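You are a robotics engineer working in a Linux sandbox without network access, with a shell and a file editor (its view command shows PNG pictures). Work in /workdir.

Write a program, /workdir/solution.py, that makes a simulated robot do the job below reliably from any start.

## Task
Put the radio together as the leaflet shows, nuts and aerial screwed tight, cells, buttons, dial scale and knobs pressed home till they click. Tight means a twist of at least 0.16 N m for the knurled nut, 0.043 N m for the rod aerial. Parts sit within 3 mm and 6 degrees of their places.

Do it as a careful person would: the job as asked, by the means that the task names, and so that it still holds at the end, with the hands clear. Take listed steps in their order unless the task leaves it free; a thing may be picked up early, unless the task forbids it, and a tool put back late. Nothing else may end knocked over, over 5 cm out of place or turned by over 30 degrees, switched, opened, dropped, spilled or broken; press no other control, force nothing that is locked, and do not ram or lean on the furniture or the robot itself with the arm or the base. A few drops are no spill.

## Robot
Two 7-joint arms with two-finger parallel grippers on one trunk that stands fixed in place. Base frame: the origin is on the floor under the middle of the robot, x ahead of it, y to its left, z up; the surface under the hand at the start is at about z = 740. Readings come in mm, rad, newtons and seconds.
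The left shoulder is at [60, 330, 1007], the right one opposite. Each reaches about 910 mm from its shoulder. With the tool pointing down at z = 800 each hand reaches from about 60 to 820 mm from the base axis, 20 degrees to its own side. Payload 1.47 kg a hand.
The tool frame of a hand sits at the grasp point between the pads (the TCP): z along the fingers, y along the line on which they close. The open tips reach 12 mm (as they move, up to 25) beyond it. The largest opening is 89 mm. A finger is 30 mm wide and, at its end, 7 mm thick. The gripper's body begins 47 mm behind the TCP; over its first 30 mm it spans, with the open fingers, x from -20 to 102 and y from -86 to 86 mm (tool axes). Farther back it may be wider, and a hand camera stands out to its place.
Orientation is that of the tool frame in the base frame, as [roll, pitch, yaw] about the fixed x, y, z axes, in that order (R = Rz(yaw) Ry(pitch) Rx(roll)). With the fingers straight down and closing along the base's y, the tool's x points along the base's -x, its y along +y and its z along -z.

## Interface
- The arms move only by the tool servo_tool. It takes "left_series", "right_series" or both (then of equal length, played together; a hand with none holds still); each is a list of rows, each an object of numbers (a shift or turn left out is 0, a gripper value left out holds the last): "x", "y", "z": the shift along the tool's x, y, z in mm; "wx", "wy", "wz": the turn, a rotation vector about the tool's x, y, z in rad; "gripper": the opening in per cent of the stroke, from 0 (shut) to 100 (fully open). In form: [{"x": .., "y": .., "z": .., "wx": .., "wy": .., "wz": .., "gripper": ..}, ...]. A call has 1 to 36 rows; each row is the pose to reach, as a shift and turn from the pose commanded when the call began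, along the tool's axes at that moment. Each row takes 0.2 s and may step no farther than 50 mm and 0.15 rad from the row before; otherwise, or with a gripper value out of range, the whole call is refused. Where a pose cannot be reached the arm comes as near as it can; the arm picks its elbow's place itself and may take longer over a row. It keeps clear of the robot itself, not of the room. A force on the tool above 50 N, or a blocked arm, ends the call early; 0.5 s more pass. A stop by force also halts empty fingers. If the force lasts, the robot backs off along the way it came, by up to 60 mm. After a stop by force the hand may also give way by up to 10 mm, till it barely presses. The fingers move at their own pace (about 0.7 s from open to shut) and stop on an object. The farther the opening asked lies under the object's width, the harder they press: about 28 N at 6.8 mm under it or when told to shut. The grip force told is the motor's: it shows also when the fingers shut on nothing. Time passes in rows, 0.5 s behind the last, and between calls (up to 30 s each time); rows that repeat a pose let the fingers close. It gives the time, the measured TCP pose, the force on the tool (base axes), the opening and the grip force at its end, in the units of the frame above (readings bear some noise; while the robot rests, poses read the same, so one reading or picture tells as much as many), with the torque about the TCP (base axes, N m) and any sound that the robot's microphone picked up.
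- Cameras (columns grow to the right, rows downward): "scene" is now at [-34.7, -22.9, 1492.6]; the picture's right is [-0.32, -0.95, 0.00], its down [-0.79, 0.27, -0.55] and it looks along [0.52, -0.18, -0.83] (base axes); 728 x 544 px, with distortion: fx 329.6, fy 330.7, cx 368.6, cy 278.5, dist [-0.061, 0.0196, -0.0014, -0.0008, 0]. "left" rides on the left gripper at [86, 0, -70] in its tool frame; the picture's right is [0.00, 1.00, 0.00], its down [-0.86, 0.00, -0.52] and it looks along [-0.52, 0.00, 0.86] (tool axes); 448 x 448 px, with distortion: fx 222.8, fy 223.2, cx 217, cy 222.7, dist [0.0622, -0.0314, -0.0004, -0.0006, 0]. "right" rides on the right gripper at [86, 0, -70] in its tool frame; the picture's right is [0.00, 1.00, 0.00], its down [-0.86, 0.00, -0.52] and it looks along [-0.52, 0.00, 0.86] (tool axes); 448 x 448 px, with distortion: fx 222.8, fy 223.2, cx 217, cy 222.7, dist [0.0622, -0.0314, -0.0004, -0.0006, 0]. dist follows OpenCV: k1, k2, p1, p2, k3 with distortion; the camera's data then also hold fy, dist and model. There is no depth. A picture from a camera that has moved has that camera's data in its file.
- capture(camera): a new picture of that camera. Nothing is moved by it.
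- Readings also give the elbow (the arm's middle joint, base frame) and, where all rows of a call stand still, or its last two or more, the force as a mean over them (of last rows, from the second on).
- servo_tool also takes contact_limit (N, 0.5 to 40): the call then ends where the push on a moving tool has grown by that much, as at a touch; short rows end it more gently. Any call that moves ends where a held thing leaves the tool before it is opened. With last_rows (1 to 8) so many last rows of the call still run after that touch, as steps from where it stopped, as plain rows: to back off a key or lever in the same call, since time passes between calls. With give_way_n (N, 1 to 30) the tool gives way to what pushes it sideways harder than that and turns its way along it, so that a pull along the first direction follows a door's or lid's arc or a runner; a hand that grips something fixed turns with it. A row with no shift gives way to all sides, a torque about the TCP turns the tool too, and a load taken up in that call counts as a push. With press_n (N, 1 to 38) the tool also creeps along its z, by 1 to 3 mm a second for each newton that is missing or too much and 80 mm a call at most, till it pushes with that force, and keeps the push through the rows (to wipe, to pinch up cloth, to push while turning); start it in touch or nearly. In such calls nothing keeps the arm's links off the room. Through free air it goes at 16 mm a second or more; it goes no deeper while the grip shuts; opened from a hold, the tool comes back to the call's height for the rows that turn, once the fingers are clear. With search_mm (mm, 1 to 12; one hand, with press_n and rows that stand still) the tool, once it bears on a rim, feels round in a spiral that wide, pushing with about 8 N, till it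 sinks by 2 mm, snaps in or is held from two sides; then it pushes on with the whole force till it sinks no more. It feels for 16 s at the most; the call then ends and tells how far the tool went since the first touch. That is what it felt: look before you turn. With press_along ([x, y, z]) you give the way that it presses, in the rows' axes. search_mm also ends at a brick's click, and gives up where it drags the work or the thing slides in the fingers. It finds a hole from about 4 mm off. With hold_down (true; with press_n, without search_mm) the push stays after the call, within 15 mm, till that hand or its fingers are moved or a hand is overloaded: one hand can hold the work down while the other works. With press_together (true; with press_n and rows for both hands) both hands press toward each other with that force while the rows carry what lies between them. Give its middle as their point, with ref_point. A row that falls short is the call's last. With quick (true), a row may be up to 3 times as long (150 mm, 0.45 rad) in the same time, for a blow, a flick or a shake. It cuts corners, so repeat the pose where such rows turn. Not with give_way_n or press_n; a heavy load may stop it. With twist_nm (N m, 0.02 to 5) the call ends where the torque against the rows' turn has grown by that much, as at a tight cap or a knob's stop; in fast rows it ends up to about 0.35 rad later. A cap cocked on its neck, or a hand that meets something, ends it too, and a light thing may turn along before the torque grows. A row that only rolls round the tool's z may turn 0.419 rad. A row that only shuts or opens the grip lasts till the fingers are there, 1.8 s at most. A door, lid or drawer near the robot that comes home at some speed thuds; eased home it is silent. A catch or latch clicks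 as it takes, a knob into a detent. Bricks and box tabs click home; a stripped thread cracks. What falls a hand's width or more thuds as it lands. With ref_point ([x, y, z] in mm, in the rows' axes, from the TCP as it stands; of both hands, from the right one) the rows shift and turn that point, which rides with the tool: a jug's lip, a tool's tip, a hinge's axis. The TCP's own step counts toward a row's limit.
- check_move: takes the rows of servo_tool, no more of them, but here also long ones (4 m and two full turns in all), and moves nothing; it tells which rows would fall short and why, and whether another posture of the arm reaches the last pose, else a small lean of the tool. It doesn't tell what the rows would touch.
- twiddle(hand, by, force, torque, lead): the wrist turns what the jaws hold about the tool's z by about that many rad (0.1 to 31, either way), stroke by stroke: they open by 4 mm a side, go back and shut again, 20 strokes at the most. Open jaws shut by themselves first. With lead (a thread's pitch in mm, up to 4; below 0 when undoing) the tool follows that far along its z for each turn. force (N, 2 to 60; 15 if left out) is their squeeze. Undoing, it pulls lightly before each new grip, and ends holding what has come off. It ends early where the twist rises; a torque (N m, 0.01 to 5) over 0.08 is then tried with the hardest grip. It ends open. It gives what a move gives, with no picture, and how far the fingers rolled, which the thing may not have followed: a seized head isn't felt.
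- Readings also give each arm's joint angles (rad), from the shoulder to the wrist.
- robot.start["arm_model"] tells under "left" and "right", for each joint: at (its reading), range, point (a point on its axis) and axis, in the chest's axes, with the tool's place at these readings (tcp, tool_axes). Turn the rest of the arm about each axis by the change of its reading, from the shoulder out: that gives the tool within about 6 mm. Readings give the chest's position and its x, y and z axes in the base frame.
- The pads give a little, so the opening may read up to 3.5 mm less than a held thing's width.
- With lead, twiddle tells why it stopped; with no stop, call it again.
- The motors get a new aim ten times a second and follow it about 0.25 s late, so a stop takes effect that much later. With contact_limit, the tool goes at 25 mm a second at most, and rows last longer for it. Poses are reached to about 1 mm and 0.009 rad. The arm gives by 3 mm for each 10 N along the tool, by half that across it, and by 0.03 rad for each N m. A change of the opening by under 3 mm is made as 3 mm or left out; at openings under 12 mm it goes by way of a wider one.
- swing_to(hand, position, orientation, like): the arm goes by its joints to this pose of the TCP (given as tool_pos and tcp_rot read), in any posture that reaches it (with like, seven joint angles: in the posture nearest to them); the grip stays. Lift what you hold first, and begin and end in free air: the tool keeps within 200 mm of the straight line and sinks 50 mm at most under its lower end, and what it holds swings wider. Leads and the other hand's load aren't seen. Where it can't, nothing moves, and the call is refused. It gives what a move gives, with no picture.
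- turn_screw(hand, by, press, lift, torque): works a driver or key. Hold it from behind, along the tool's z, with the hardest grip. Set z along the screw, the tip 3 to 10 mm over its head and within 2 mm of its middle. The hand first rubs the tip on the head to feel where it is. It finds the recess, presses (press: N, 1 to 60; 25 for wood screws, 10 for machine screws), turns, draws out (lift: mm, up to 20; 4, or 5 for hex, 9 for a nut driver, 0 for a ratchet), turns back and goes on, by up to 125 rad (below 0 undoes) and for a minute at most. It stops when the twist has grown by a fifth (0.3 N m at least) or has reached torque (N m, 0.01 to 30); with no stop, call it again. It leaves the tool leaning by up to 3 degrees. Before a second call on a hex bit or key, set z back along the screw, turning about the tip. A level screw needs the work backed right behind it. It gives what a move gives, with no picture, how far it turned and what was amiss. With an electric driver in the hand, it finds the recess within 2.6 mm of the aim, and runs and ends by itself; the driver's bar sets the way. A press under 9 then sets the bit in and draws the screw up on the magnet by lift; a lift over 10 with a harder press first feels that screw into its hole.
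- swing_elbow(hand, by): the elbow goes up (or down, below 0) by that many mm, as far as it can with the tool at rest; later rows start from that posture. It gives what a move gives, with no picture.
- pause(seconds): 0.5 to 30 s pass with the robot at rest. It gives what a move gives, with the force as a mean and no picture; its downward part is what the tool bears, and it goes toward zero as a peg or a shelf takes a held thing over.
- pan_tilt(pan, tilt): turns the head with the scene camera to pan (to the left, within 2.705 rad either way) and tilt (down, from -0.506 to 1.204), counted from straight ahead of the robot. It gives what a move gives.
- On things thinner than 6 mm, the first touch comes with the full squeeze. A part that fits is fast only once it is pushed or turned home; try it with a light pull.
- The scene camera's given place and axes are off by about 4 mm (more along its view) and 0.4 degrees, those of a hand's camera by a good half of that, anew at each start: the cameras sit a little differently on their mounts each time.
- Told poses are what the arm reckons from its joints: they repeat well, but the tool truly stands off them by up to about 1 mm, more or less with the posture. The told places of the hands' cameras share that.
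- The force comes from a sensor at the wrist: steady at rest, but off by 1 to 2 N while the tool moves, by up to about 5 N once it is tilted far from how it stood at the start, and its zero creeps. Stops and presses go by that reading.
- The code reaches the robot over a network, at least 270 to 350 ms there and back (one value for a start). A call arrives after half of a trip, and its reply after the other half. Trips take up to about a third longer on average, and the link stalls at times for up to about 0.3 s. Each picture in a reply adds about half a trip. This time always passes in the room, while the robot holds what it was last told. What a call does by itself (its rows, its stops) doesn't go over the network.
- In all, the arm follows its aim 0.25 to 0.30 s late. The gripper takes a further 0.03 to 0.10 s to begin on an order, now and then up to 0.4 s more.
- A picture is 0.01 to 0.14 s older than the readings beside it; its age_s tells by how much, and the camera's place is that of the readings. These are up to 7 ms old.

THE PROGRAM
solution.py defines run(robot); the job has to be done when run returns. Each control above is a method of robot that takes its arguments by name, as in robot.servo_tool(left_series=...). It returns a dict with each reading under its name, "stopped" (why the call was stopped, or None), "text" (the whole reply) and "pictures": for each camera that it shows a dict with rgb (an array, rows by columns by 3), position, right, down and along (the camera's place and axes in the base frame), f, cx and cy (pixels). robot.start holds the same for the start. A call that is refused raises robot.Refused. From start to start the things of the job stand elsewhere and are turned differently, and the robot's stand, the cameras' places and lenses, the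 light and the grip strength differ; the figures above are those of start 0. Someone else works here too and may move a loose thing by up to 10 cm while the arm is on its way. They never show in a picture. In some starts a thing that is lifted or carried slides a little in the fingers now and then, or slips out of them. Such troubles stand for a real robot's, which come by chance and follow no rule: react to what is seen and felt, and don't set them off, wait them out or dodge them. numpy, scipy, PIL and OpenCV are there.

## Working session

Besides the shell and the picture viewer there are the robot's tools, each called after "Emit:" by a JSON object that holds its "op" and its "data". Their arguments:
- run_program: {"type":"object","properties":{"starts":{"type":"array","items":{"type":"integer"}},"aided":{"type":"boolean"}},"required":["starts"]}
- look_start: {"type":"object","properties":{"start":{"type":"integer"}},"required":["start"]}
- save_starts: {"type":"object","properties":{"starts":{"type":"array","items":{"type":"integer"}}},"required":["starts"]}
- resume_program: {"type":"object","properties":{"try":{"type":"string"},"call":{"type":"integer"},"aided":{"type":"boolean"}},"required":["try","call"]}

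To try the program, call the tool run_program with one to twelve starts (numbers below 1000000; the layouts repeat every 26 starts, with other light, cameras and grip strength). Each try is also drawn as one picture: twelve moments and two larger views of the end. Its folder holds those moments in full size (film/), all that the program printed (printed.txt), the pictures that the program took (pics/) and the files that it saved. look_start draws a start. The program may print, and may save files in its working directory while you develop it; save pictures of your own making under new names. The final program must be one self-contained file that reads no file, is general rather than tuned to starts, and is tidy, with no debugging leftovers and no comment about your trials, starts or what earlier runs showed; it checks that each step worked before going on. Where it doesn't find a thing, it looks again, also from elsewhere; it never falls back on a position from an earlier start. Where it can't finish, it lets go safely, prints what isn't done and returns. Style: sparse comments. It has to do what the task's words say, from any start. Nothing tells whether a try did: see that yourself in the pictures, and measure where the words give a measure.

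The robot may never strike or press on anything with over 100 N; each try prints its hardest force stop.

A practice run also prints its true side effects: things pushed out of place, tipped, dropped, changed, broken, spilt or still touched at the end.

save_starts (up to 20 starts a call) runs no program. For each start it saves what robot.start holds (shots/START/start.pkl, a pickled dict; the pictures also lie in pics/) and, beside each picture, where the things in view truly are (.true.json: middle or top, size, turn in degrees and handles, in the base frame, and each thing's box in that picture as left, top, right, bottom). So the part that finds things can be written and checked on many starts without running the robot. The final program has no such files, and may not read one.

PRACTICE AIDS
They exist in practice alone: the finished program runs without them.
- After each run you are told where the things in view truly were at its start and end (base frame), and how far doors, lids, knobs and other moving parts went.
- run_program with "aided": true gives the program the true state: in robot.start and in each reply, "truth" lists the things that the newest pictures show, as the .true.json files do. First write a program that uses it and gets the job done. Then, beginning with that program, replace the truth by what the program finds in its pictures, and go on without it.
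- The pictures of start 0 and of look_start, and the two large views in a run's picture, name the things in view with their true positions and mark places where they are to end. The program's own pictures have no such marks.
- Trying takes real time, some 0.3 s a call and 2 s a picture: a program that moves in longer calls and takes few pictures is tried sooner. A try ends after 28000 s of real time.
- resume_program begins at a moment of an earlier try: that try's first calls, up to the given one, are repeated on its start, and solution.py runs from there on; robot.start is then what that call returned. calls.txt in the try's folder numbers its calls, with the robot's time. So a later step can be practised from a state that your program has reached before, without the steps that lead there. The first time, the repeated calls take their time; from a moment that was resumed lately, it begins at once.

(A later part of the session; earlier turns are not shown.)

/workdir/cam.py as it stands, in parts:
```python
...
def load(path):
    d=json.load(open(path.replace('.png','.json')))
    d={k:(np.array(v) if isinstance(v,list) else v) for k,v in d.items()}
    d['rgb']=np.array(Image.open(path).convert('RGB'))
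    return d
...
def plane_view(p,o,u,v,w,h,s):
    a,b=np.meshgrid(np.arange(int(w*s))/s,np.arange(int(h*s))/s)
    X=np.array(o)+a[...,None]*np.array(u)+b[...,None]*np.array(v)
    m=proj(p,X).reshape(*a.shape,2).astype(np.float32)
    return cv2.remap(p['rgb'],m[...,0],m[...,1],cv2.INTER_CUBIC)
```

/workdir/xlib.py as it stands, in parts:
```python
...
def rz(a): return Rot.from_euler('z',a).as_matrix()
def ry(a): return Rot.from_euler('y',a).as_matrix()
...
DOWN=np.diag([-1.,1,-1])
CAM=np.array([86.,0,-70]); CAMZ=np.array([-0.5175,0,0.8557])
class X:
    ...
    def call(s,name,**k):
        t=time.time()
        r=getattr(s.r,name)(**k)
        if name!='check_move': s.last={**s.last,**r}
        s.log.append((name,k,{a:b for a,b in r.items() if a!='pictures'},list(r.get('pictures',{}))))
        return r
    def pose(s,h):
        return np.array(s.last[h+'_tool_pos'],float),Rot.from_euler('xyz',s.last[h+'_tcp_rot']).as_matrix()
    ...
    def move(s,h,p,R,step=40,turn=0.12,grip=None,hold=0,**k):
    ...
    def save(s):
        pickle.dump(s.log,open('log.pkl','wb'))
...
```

View /workdir/tmp/a.png

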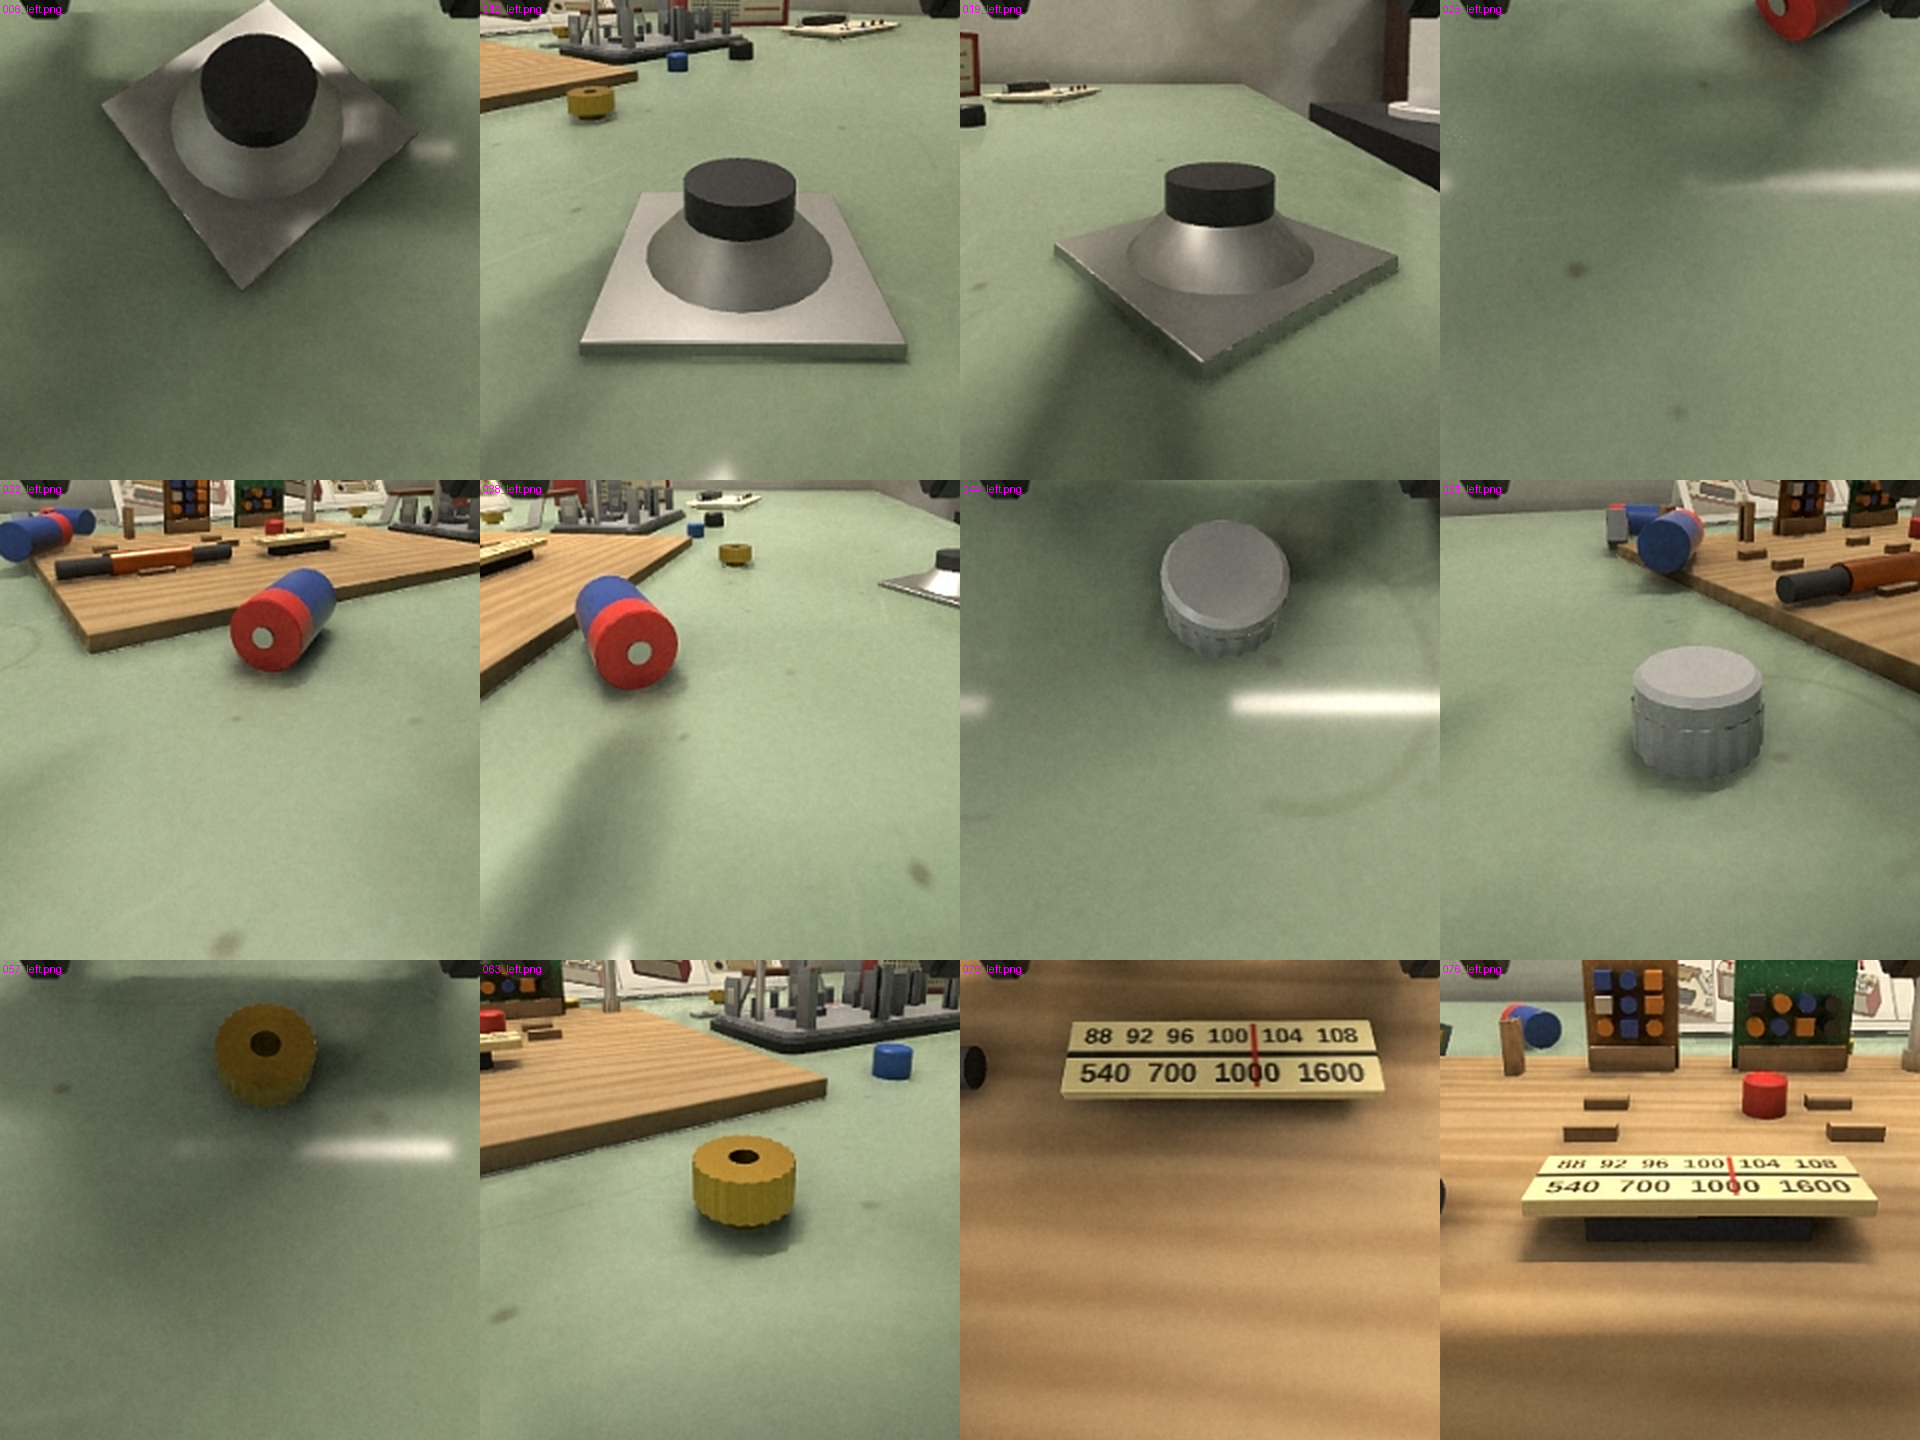

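View /workdir/tmp/b.png

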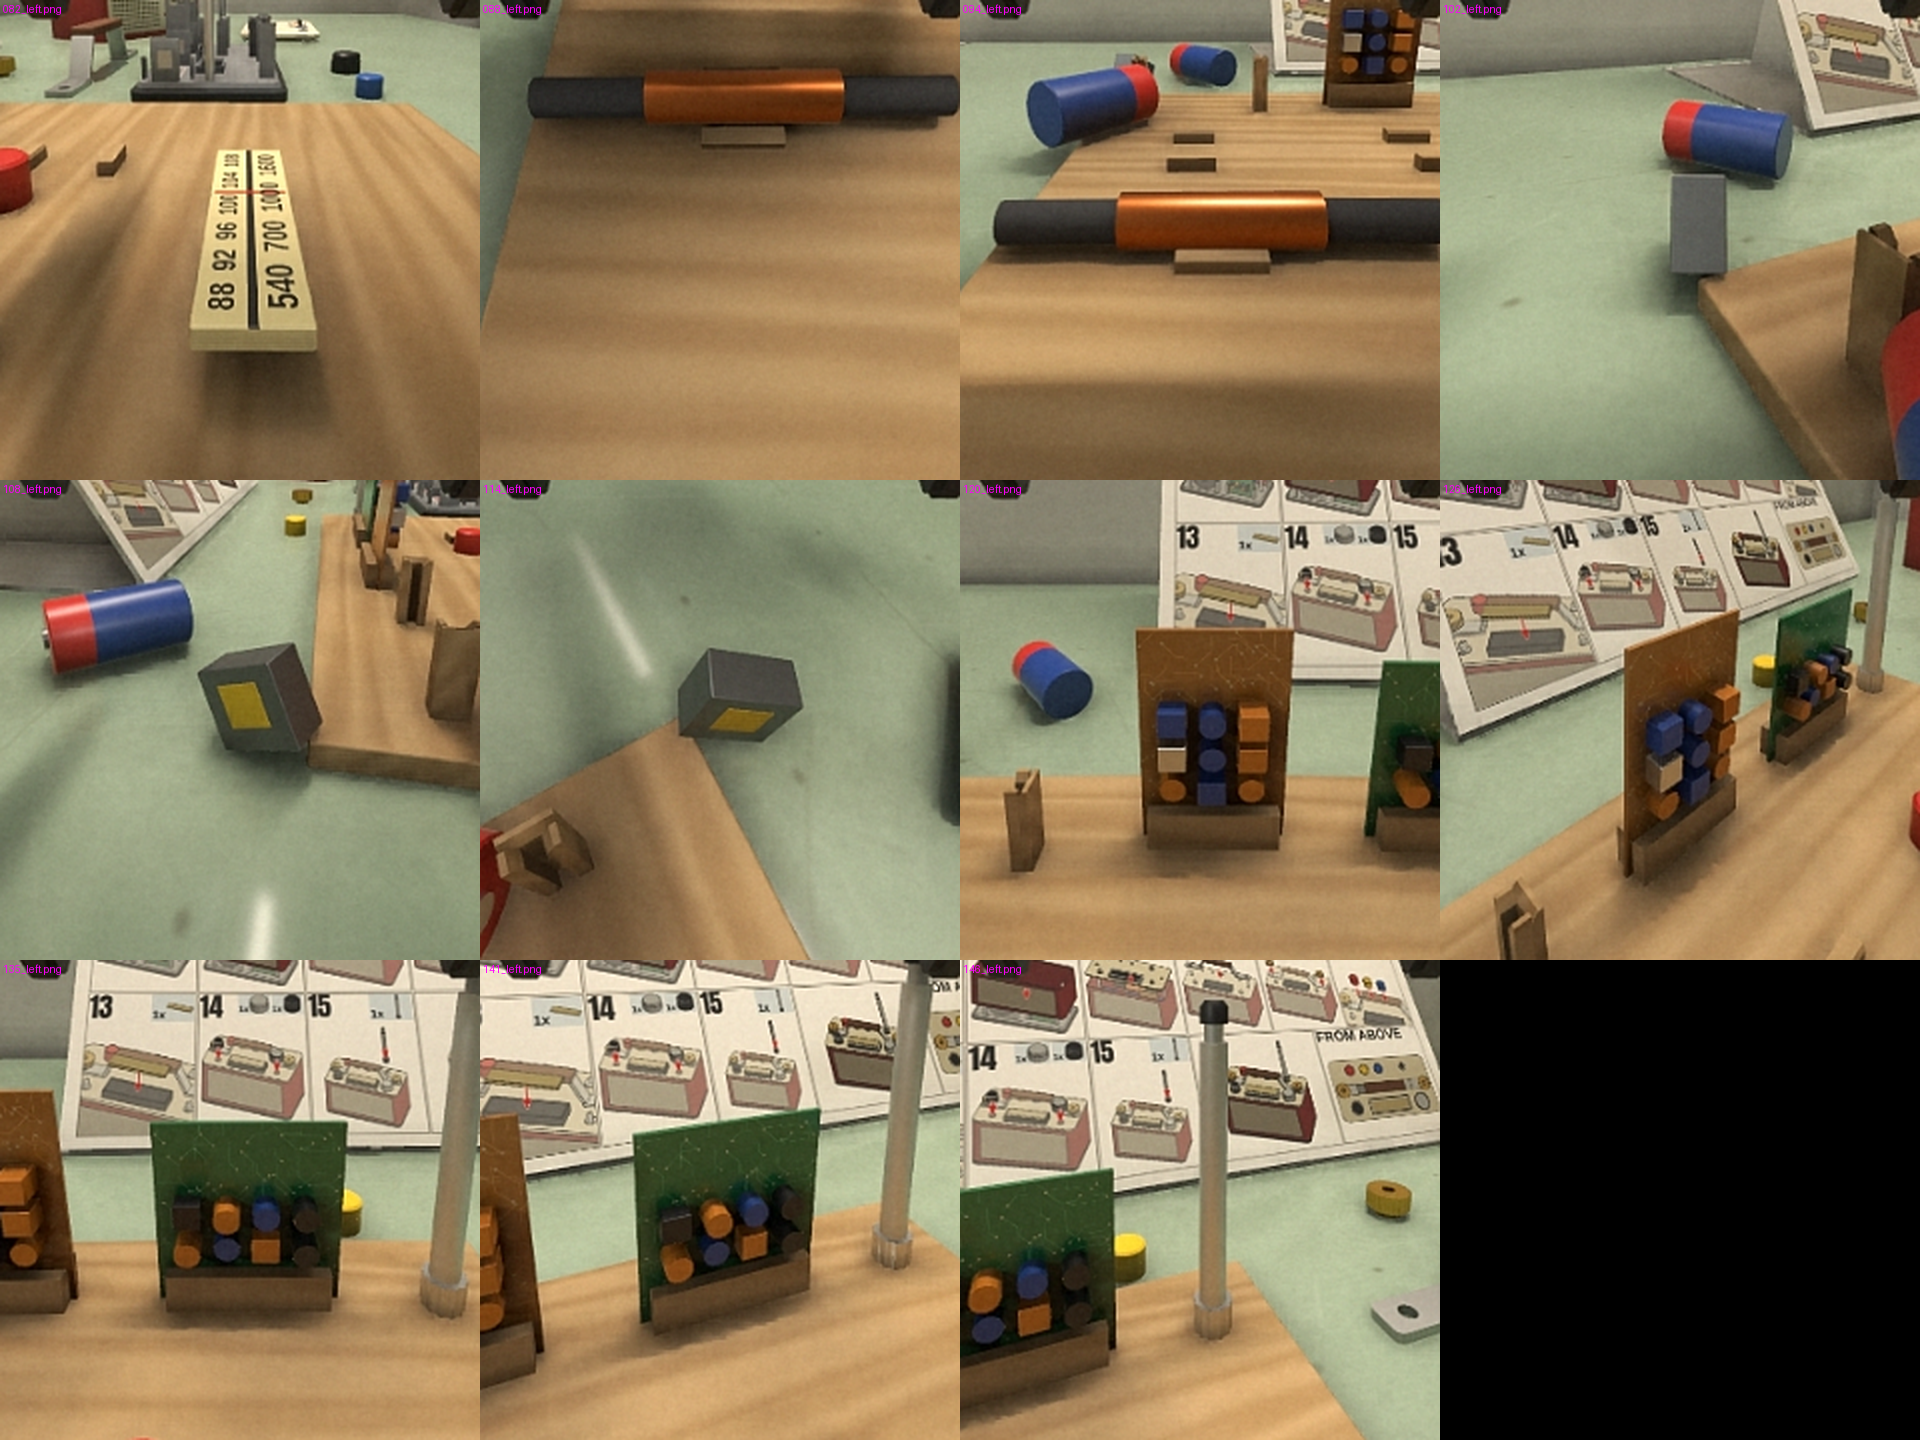

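```bash
cd /workdir; ls -l --time-style=full-iso runs/007_start0/ solution.py | head; python3 -c "
import pickle
for s in range(0,26,5):
    p=pickle.load(open(f'shots/{s}/start.pkl','rb'))['pictures']
    print([(p[c]['cx'],p[c]['cy'],p[c]['fy'],list(p[c]['dist'][:2])) for c in p])
"
cat > e5.py <<'E'
def run(robot):
    x=X(robot)
    h='right'
    x.move(h,[450,-300,950],DOWN,hold=2)
    p0,R0=x.pose(h)
    def rel(d,w=(0,0,0),n=1,hold=1,**k):
        rows=[dict(zip(('x','y','z','wx','wy','wz'),map(float,np.r_[d,w]*(i+1)/n))) for i in range(n)]
        r=x.call('servo_tool',right_series=rows+[rows[-1]]*hold,**k)
        p,R=x.pose(h)
        print(d,w,n,hold,'->',np.round(R0.T@(p-p0),1),np.round(Rot.from_matrix(R0.T@R).as_rotvec(),3),r['right_force'],r['clock'])
    for i in range(3): rel([0,0,0])
    for i in range(6): rel([0.3,0,0])
    for i in range(6): rel([0,-0.3,0])
    rel([-1.8,1.8,0])
    for i in range(5): rel([0,0,0.5])
    rel([0,0,-2.5])
    for i in range(3): rel([0,0,0],[0.003,0,0])
    rel([0,0,0],[-0.009,0,0])
    for i in range(3):
        rel([0,0,30],n=2); rel([0,0,-30],n=2)
    for i in range(2):
        rel([0,0,30],n=10,hold=3); rel([0,0,-30],n=10,hold=3)
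    for i in range(2):
        rel([100,0,0],n=3,hold=0); rel([-100,0,0],n=3,hold=0)
    rel([0,0,10],contact_limit=3); rel([0,0,-10])
    # gripper shape, seen by the left camera
    P=np.array([420,-60,960.])
    x.move('left',[350,300,1000],DOWN)
    Rl=rz(np.radians(-90))@ry(np.radians(-59))@DOWN
    c=P+[0,230,25]
    x.move('left',c-Rl@CAM,Rl)
    for yaw in (90,0):
        x.move(h,P,rz(np.radians(yaw))@DOWN,hold=2)
        for g in (100,28,0):
            r=x.call('servo_tool',right_series=[{'gripper':g}]*2); print(g,r['right_gripper_width'],r['right_grasp_force'],r['clock'])
            x.call('capture',camera='left'); x.call('capture',camera='right')
    for g in (5,10,12,15,20,40,60,80,78,76):
        r=x.call('servo_tool',right_series=[{'gripper':g}]); print(g,r['right_gripper_width'],r['right_grasp_force'],r['clock'])
    x.save()
E
cat xlib.py e5.py > solution.py
```

```text
-rw-r--r-- 1 agent agent 4117 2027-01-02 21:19:15.562897441 +0000 solution.py

runs/007_start0/:
total 1484
-rw-r--r-- 1 agent agent    2484 1970-01-01 00:00:00.000000000 +0000 calls.txt
drwxr-xr-x 2 agent agent    4096 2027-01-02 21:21:13.782901761 +0000 film
-rw-r--r-- 1 agent agent 1296897 1970-01-01 00:00:00.000000000 +0000 film.png
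-rw-r--r-- 1 agent agent  184906 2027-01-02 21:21:07.899343209 +0000 log.pkl
drwxr-xr-x 2 agent agent    4096 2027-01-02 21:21:06.036401641 +0000 pics
-rw-r--r-- 1 agent agent   10648 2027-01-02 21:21:07.894901546 +0000 printed.txt
[(368.6, 278.5, 330.7, [np.float64(-0.061), np.float64(0.0196)]), (217.0, 222.7, 223.2, [np.float64(0.0622), np.float64(-0.0314)]), (217.0, 222.7, 223.2, [np.float64(0.0622), np.float64(-0.0314)])]
[(368.6, 278.5, 348.9, [np.float64(-0.061), np.float64(0.0196)]), (217.0, 222.7, 223.2, [np.float64(0.0622), np.float64(-0.0314)]), (217.0, 222.7, 223.2, [np.float64(0.0622), np.float64(-0.0314)])]
[(368.6, 278.5, 391.3, [np.float64(-0.061), np.float64(0.0196)]), (217.0, 222.7, 223.2, [np.float64(0.0622), np.float64(-0.0314)]), (217.0, 222.7, 223.2, [np.float64(0.0622), np.float64(-0.0314)])]
[(368.6, 278.5, 394.5, [np.float64(-0.061), np.float64(0.0196)]), (217.0, 222.7, 223.2, [np.float64(0.0622), np.float64(-0.0314)]), (217.0, 222.7, 223.2, [np.float64(0.0622), np.float64(-0.0314)])]
[(368.6, 278.5, 302.9, [np.float64(-0.061), np.float64(0.0196)]), (217.0, 222.7, 223.2, [np.float64(0.0622), np.float64(-0.0314)]), (217.0, 222.7, 223.2, [np.float64(0.0622), np.float64(-0.0314)])]
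[(368.6, 278.5, 393.6, [np.float64(-0.061), np.float64(0.0196)]), (217.0, 222.7, 223.2, [np.float64(0.0622), np.float64(-0.0314)]), (217.0, 222.7, 223.2, [np.float64(0.0622), np.float64(-0.0314)])]
```

Emit:
{"op": "run_program", "data": {"starts": [0]}}

```text
start 0: the program ran to its end; ended at 109 s after 75 calls; force stops 0; side effects: none; picture: runs/008_start0/film.png
truly, at the start (base frame, mm): radio chassis middle [556.0, -286.0, 796.0], turned -90.0 degrees; transformer middle [701.0, 112.0, 755.0], turned -24.0 degrees; square speaker middle [278.0, -59.0, 750.0], turned -140.0 degrees; amplifier board middle [654.0, -13.0, 783.0], turned -90.0 degrees; tuner board middle [655.0, -89.0, 778.0], turned -90.0 degrees; ferrite rod middle [534.0, 65.0, 754.0], turned -90.0 degrees; radio cabinet middle [683.0, -544.0, 784.0], turned -123.0 degrees; control panel middle [489.0, -553.0, 750.0], turned 86.0 degrees; carrying handle middle [645.0, -295.0, 758.0], turned -90.0 degrees; radio cell middle [759.0, 71.0, 753.0], turned 39.0 degrees; radio cell middle [374.0, 96.0, 753.0], turned 59.0 degrees; radio cell middle [620.0, 113.0, 761.0], turned -40.0 degrees; knurled nut middle [711.0, -270.0, 746.0], turned 161.0 degrees; knurled nut middle [405.0, -104.0, 746.0], turned 156.0 degrees; red band button middle [602.0, -67.0, 754.0], turned -171.0 degrees; yellow band button middle [708.0, -129.0, 746.0], turned -19.0 degrees
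truly, at the end (base frame, mm): radio chassis middle [556.0, -286.0, 796.0], turned -90.0 degrees; transformer middle [701.0, 112.0, 755.0], turned -24.0 degrees; square speaker middle [278.0, -59.0, 750.0], turned -140.0 degrees; amplifier board middle [654.0, -13.0, 783.0], turned -90.0 degrees; tuner board middle [655.0, -89.0, 778.0], turned -90.0 degrees; ferrite rod middle [534.0, 65.0, 754.0], turned -90.0 degrees; radio cabinet middle [683.0, -544.0, 784.0], turned -123.0 degrees; control panel middle [489.0, -553.0, 750.0], turned 86.0 degrees; carrying handle middle [645.0, -295.0, 758.0], turned -90.0 degrees; radio cell middle [759.0, 71.0, 753.0], turned 39.0 degrees; radio cell middle [374.0, 96.0, 753.0], turned 59.0 degrees; radio cell middle [620.0, 113.0, 761.0], turned -40.0 degrees; knurled nut middle [711.0, -270.0, 746.0], turned 161.0 degrees; knurled nut middle [405.0, -104.0, 746.0], turned 156.0 degrees; red band button middle [602.0, -67.0, 754.0], turned -171.0 degrees; yellow band button middle [708.0, -129.0, 746.0], turned -19.0 degrees

[0, 0, 0] [0.003, 0, 0] 1 1 -> [-0.1 -0.   0. ] [0. 0. 0.] [0.3, 0.1, -0.6] 32.5
[0, 0, 0] [0.003, 0, 0] 1 1 -> [-0.2  0.1 -0. ] [ 0.006  0.002 -0.   ] [0.5, 0.3, -0.1] 33.7
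[0, 0, 0] [-0.009, 0, 0] 1 1 -> [-0.1  0.1 -0. ] [-0.002 -0.    -0.   ] [0.4, 0.0, -0.4] 35.0
[0, 0, 30] (0, 0, 0) 2 1 -> [ 0.2  0.9 29.8] [ 0. -0. -0.] [0.4, 0.4, 0.1] 36.4
[0, 0, -30] (0, 0, 0) 2 1 -> [ 0.2 -0.1 -0.5] [-0.002 -0.    -0.   ] [-0.2, 0.0, -0.3] 37.9
[0, 0, 30] (0, 0, 0) 2 1 -> [-0.   0.4 29.5] [ 0. -0. -0.] [0.1, 0.1, -0.1] 39.4
[0, 0, -30] (0, 0, 0) 2 1 -> [ 0.2  0.5 -0.2] [-0.002 -0.    -0.   ] [-0.3, -0.2, -0.1] 40.8
[0, 0, 30] (0, 0, 0) 2 1 -> [ 0.6  0.2 30.1] [ 0. -0. -0.] [-0.2, 0.0, 0.2] 42.3
[0, 0, -30] (0, 0, 0) 2 1 -> [ 0.4 -0.1 -0.8] [-0.002 -0.    -0.   ] [-0.1, -0.2, -0.3] 43.8
[0, 0, 30] (0, 0, 0) 10 3 -> [ 0.4  0.4 29.2] [ 0. -0. -0.] [0.0, 0.1, 0.1] 47.2
[0, 0, -30] (0, 0, 0) 10 3 -> [ 0.4  0.5 -0.2] [ 0. -0. -0.] [0.4, 0.0, -0.2] 50.7
[0, 0, 30] (0, 0, 0) 10 3 -> [ 0.1  0.8 29.7] [ 0. -0. -0.] [-0.3, 0.2, -0.2] 54.1
[0, 0, -30] (0, 0, 0) 10 3 -> [ 0.2  0.  -0.1] [ 0. -0. -0.] [-0.1, -0.1, -0.3] 57.6
[100, 0, 0] (0, 0, 0) 3 0 -> [100.5   0.6  -0.6] [-0.001 -0.005 -0.   ] [0.1, 0.2, -0.4] 59.0
[-100, 0, 0] (0, 0, 0) 3 0 -> [-0.6  0.3 -0. ] [-0.001  0.003  0.   ] [0.3, 0.7, -0.2] 60.5
[100, 0, 0] (0, 0, 0) 3 0 -> [100.1   0.6  -0.3] [ 0.    -0.006  0.   ] [-0.2, 0.0, -0.5] 61.9
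[-100, 0, 0] (0, 0, 0) 3 0 -> [-0.2 -0.7  0. ] [ 0.     0.003 -0.   ] [0.3, 0.1, -0.1] 63.3
[0, 0, 10] (0, 0, 0) 1 1 -> [0.1 0.3 9.6] [0. 0. 0.] [0.3, 0.2, -0.4] 64.8
[0, 0, -10] (0, 0, 0) 1 1 -> [ 0.4  0.4 -0.6] [-0.002 -0.    -0.   ] [0.3, -0.1, -0.3] 66.1
move left [ 350  300 1000] err [-0.1  0.1  0. ] [-0.004  0.    -0.   ] None [] 68.7 [0.553, -0.698, -0.358, 2.508, -0.232, 1.306, -2.805]
move left [ 420.    65.7 1022.7] err [-13.8  43.5  -4.4] [0.165 0.159 0.284] None [] 72.6 [1.957, -2.019, -1.044, 2.525, -1.328, 1.386, -3.06]
move right [420. -60. 960.] err [  1.  -10.7  -0.4] [ 0.005  0.001 -0.072] None [] 76.4 [2.782, -1.817, -0.853, 2.009, -1.503, 2.316, -3.058]
100 88.8 0.0 77.6
28 24.8 0.0 80.5
0 0.0 22.5 83.0
move right [420. -60. 960.] err [ 0.1 -0.7 -0.4] [-0.007 -0.     0.002] None [] 88.0 [2.641, -1.566, -1.045, 1.995, -1.332, 2.049, -1.588]
100 88.8 0.0 89.8
28 24.8 0.1 92.7
0 0.0 21.9 95.5
5 4.1 0.1 97.7
10 8.1 0.0 98.9
12 10.8 0.0 100.6
15 14.0 0.1 101.6
20 18.1 0.1 102.7
40 35.9 0.1 104.0
60 52.9 0.1 105.2
80 70.7 0.0 106.5
78 70.7 0.1 107.5
76 68.0 0.1 108.6
```

```bash
cd /workdir; cat runs/008_start0/printed.txt | cut -c1-150
```

```text
move right [ 450 -300  950] err [ 0.1 -0.1 -0.1] [-0.    -0.     0.002] None [] 2.1 [1.463, -0.763, -1.159, 2.295, -0.717, 1.297, -2.475]
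[0, 0, 0] (0, 0, 0) 1 1 -> [-0.   0.1 -0.1] [0. 0. 0.] [0.2, 0.3, -0.6] 3.4
[0, 0, 0] (0, 0, 0) 1 1 -> [-0.   0.1 -0.1] [0. 0. 0.] [0.2, 0.3, -0.6] 4.6
[0, 0, 0] (0, 0, 0) 1 1 -> [-0.   0.1 -0.1] [0. 0. 0.] [0.3, 0.3, -0.6] 5.9
[0.3, 0, 0] (0, 0, 0) 1 1 -> [-0.   0.1 -0.1] [0. 0. 0.] [0.1, 0.3, -0.7] 7.2
[0.3, 0, 0] (0, 0, 0) 1 1 -> [ 1.   0.3 -0.1] [0. 0. 0.] [0.2, 0.3, -0.6] 8.4
[0.3, 0, 0] (0, 0, 0) 1 1 -> [ 1.   0.3 -0.1] [0. 0. 0.] [0.1, 0.2, -0.5] 9.7
[0.3, 0, 0] (0, 0, 0) 1 1 -> [ 1.   0.3 -0.1] [0. 0. 0.] [0.3, 0.3, -0.3] 11.1
[0.3, 0, 0] (0, 0, 0) 1 1 -> [ 1.   0.3 -0.1] [0. 0. 0.] [0.2, 0.4, -0.5] 12.3
[0.3, 0, 0] (0, 0, 0) 1 1 -> [1.9 0.7 0.1] [-0.002 -0.    -0.   ] [0.2, 0.2, -0.3] 13.6
[0, -0.3, 0] (0, 0, 0) 1 1 -> [ 2.1 -0.2  0.1] [0. 0. 0.] [0.0, 0.5, -0.5] 14.9
[0, -0.3, 0] (0, 0, 0) 1 1 -> [ 2.1 -0.2  0.1] [0. 0. 0.] [0.0, 0.3, -0.6] 16.1
[0, -0.3, 0] (0, 0, 0) 1 1 -> [ 2.1 -0.2  0.1] [0. 0. 0.] [-0.1, 0.4, -0.5] 17.4
[0, -0.3, 0] (0, 0, 0) 1 1 -> [ 2.1 -0.2  0.1] [0. 0. 0.] [0.0, 0.5, -0.6] 18.6
[0, -0.3, 0] (0, 0, 0) 1 1 -> [ 1.5 -1.6  0. ] [-0.002 -0.    -0.   ] [-0.1, 0.2, -0.2] 19.9
[0, -0.3, 0] (0, 0, 0) 1 1 -> [ 1.6 -1.5  0. ] [0. 0. 0.] [0.0, 0.2, -0.1] 21.1
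[-1.8, 1.8, 0] (0, 0, 0) 1 1 -> [-0.2 -0.1  0. ] [0. 0. 0.] [-0.3, 0.1, -0.3] 22.4
[0, 0, 0.5] (0, 0, 0) 1 1 -> [-0.1 -0.   0. ] [0. 0. 0.] [-0.1, 0.1, -0.2] 23.7
[0, 0, 0.5] (0, 0, 0) 1 1 -> [-0.1 -0.2  1.3] [0. 0. 0.] [0.0, 0.1, -0.4] 24.9
[0, 0, 0.5] (0, 0, 0) 1 1 -> [-0.1 -0.3  1.2] [0. 0. 0.] [0.2, 0.0, -0.3] 26.2
[0, 0, 0.5] (0, 0, 0) 1 1 -> [ 0.  -0.1  2. ] [0. 0. 0.] [0.1, 0.4, -0.7] 27.4
[0, 0, 0.5] (0, 0, 0) 1 1 -> [ 0.  -0.2  2. ] [0. 0. 0.] [0.1, 0.6, -0.7] 28.7
[0, 0, -2.5] (0, 0, 0) 1 1 -> [-0.1 -0.   0. ] [-0.002 -0.    -0.   ] [0.4, 0.0, -0.7] 30.0
[0, 0, 0] [0.003, 0, 0] 1 1 -> [-0.1 -0.   0. ] [0. 0. 0.] [0.4, 0.1, -0.6] 31.2
[0, 0, 0] [0.003, 0, 0] 1 1 -> [-0.1 -0.   0. ] [0. 0. 0.] [0.3, 0.1, -0.6] 32.5
[0, 0, 0] [0.003, 0, 0] 1 1 -> [-0.2  0.1 -0. ] [ 0.006  0.002 -0.   ] [0.5, 0.3, -0.1] 33.7
[0, 0, 0] [-0.009, 0, 0] 1 1 -> [-0.1  0.1 -0. ] [-0.002 -0.    -0.   ] [0.4, 0.0, -0.4] 35.0
[0, 0, 30] (0, 0, 0) 2 1 -> [ 0.2  0.9 29.8] [ 0. -0. -0.] [0.4, 0.4, 0.1] 36.4
[0, 0, -30] (0, 0, 0) 2 1 -> [ 0.2 -0.1 -0.5] [-0.002 -0.    -0.   ] [-0.2, 0.0, -0.3] 37.9
[0, 0, 30] (0, 0, 0) 2 1 -> [-0.   0.4 29.5] [ 0. -0. -0.] [0.1, 0.1, -0.1] 39.4
[0, 0, -30] (0, 0, 0) 2 1 -> [ 0.2  0.5 -0.2] [-0.002 -0.    -0.   ] [-0.3, -0.2, -0.1] 40.8
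[0, 0, 30] (0, 0, 0) 2 1 -> [ 0.6  0.2 30.1] [ 0. -0. -0.] [-0.2, 0.0, 0.2] 42.3
[0, 0, -30] (0, 0, 0) 2 1 -> [ 0.4 -0.1 -0.8] [-0.002 -0.    -0.   ] [-0.1, -0.2, -0.3] 43.8
[0, 0, 30] (0, 0, 0) 10 3 -> [ 0.4  0.4 29.2] [ 0. -0. -0.] [0.0, 0.1, 0.1] 47.2
[0, 0, -30] (0, 0, 0) 10 3 -> [ 0.4  0.5 -0.2] [ 0. -0. -0.] [0.4, 0.0, -0.2] 50.7
[0, 0, 30] (0, 0, 0) 10 3 -> [ 0.1  0.8 29.7] [ 0. -0. -0.] [-0.3, 0.2, -0.2] 54.1
[0, 0, -30] (0, 0, 0) 10 3 -> [ 0.2  0.  -0.1] [ 0. -0. -0.] [-0.1, -0.1, -0.3] 57.6
[100, 0, 0] (0, 0, 0) 3 0 -> [100.5   0.6  -0.6] [-0.001 -0.005 -0.   ] [0.1, 0.2, -0.4] 59.0
[-100, 0, 0] (0, 0, 0) 3 0 -> [-0.6  0.3 -0. ] [-0.001  0.003  0.   ] [0.3, 0.7, -0.2] 60.5
[100, 0, 0] (0, 0, 0) 3 0 -> [100.1   0.6  -0.3] [ 0.    -0.006  0.   ] [-0.2, 0.0, -0.5] 61.9
[-100, 0, 0] (0, 0, 0) 3 0 -> [-0.2 -0.7  0. ] [ 0.     0.003 -0.   ] [0.3, 0.1, -0.1] 63.3
[0, 0, 10] (0, 0, 0) 1 1 -> [0.1 0.3 9.6] [0. 0. 0.] [0.3, 0.2, -0.4] 64.8
[0, 0, -10] (0, 0, 0) 1 1 -> [ 0.4  0.4 -0.6] [-0.002 -0.    -0.   ] [0.3, -0.1, -0.3] 66.1
move left [ 350  300 1000] err [-0.1  0.1  0. ] [-0.004  0.    -0.   ] None [] 68.7 [0.553, -0.698, -0.358, 2.508, -0.232, 1.306, -2.805]
move left [ 420.    65.7 1022.7] err [-13.8  43.5  -4.4] [0.165 0.159 0.284] None [] 72.6 [1.957, -2.019, -1.044, 2.525, -1.328, 1.386, -3.06]
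move right [420. -60. 960.] err [  1.  -10.7  -0.4] [ 0.005  0.001 -0.072] None [] 76.4 [2.782, -1.817, -0.853, 2.009, -1.503, 2.316, -3.058]
100 88.8 0.0 77.6
28 24.8 0.0 80.5
0 0.0 22.5 83.0
move right [420. -60. 960.] err [ 0.1 -0.7 -0.4] [-0.007 -0.     0.002] None [] 88.0 [2.641, -1.566, -1.045, 1.995, -1.332, 2.049, -1.588]
100 88.8 0.0 89.8
28 24.8 0.1 92.7
0 0.0 21.9 95.5
5 4.1 0.1 97.7
10 8.1 0.0 98.9
12 10.8 0.0 100.6
15 14.0 0.1 101.6
20 18.1 0.1 102.7
40 35.9 0.1 104.0
60 52.9 0.1 105.2
80 70.7 0.0 106.5
78 70.7 0.1 107.5
76 68.0 0.1 108.6
```

```bash
cd /workdir; python3 -c "
from cam import *
import glob,pickle
from scipy.spatial.transform import Rotation as Rot
log=pickle.load(open('runs/008_start0/log.pkl','rb'))
st=[];last=None
for n,k,r,p in log:
    if n=='capture':
        if k['camera']=='left': st.append(last)
    else: last=r
F=sorted(glob.glob('runs/008_start0/pics/*_left.png'))[1:]
ims=[]
for i,(f,s) in enumerate(zip(F,st)):
    if i in (2,5): continue
    p=load(f); R=Rot.from_euler('xyz',s['right_tcp_rot']).as_matrix(); t=np.array(s['right_tool_pos'])
    print(R.T@(p['position']-t), s['right_gripper_width'])
    ax=1 if i<3 else 0
    im=plane_view(p,t-R[:,ax]*110-R[:,2]*190,R[:,ax],R[:,2],220,225,4).copy()
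    for a in range(-100,101,20): cv2.line(im,((a+110)*4,0),((a+110)*4,899),(255,0,0) if a==0 else (0,120,255),1); cv2.putText(im,str(a),((a+110)*4+2,12),0,.45,(255,0,0))
    for a in range(-180,31,20): cv2.line(im,(0,(a+190)*4),(880,(a+190)*4),(255,0,0) if a==0 else (0,120,255),1); cv2.putText(im,str(a),(2,(a+190)*4-2),0,.45,(255,0,0))
    ims.append((255*(im/255.)**.7).astype(np.uint8))
Image.fromarray(np.vstack([np.hstack(ims[:2]),np.hstack(ims[2:])])).save('tmp/a.png')
"
```

```text
[-279.51350771   70.45261953  -41.1535832 ] 88.8
[-279.61324635   70.45983346  -41.15318131] 24.8
[ 48.16323293 273.98959046 -44.50727258] 88.8
[ 48.16323293 273.98959046 -44.50727258] 24.8
```

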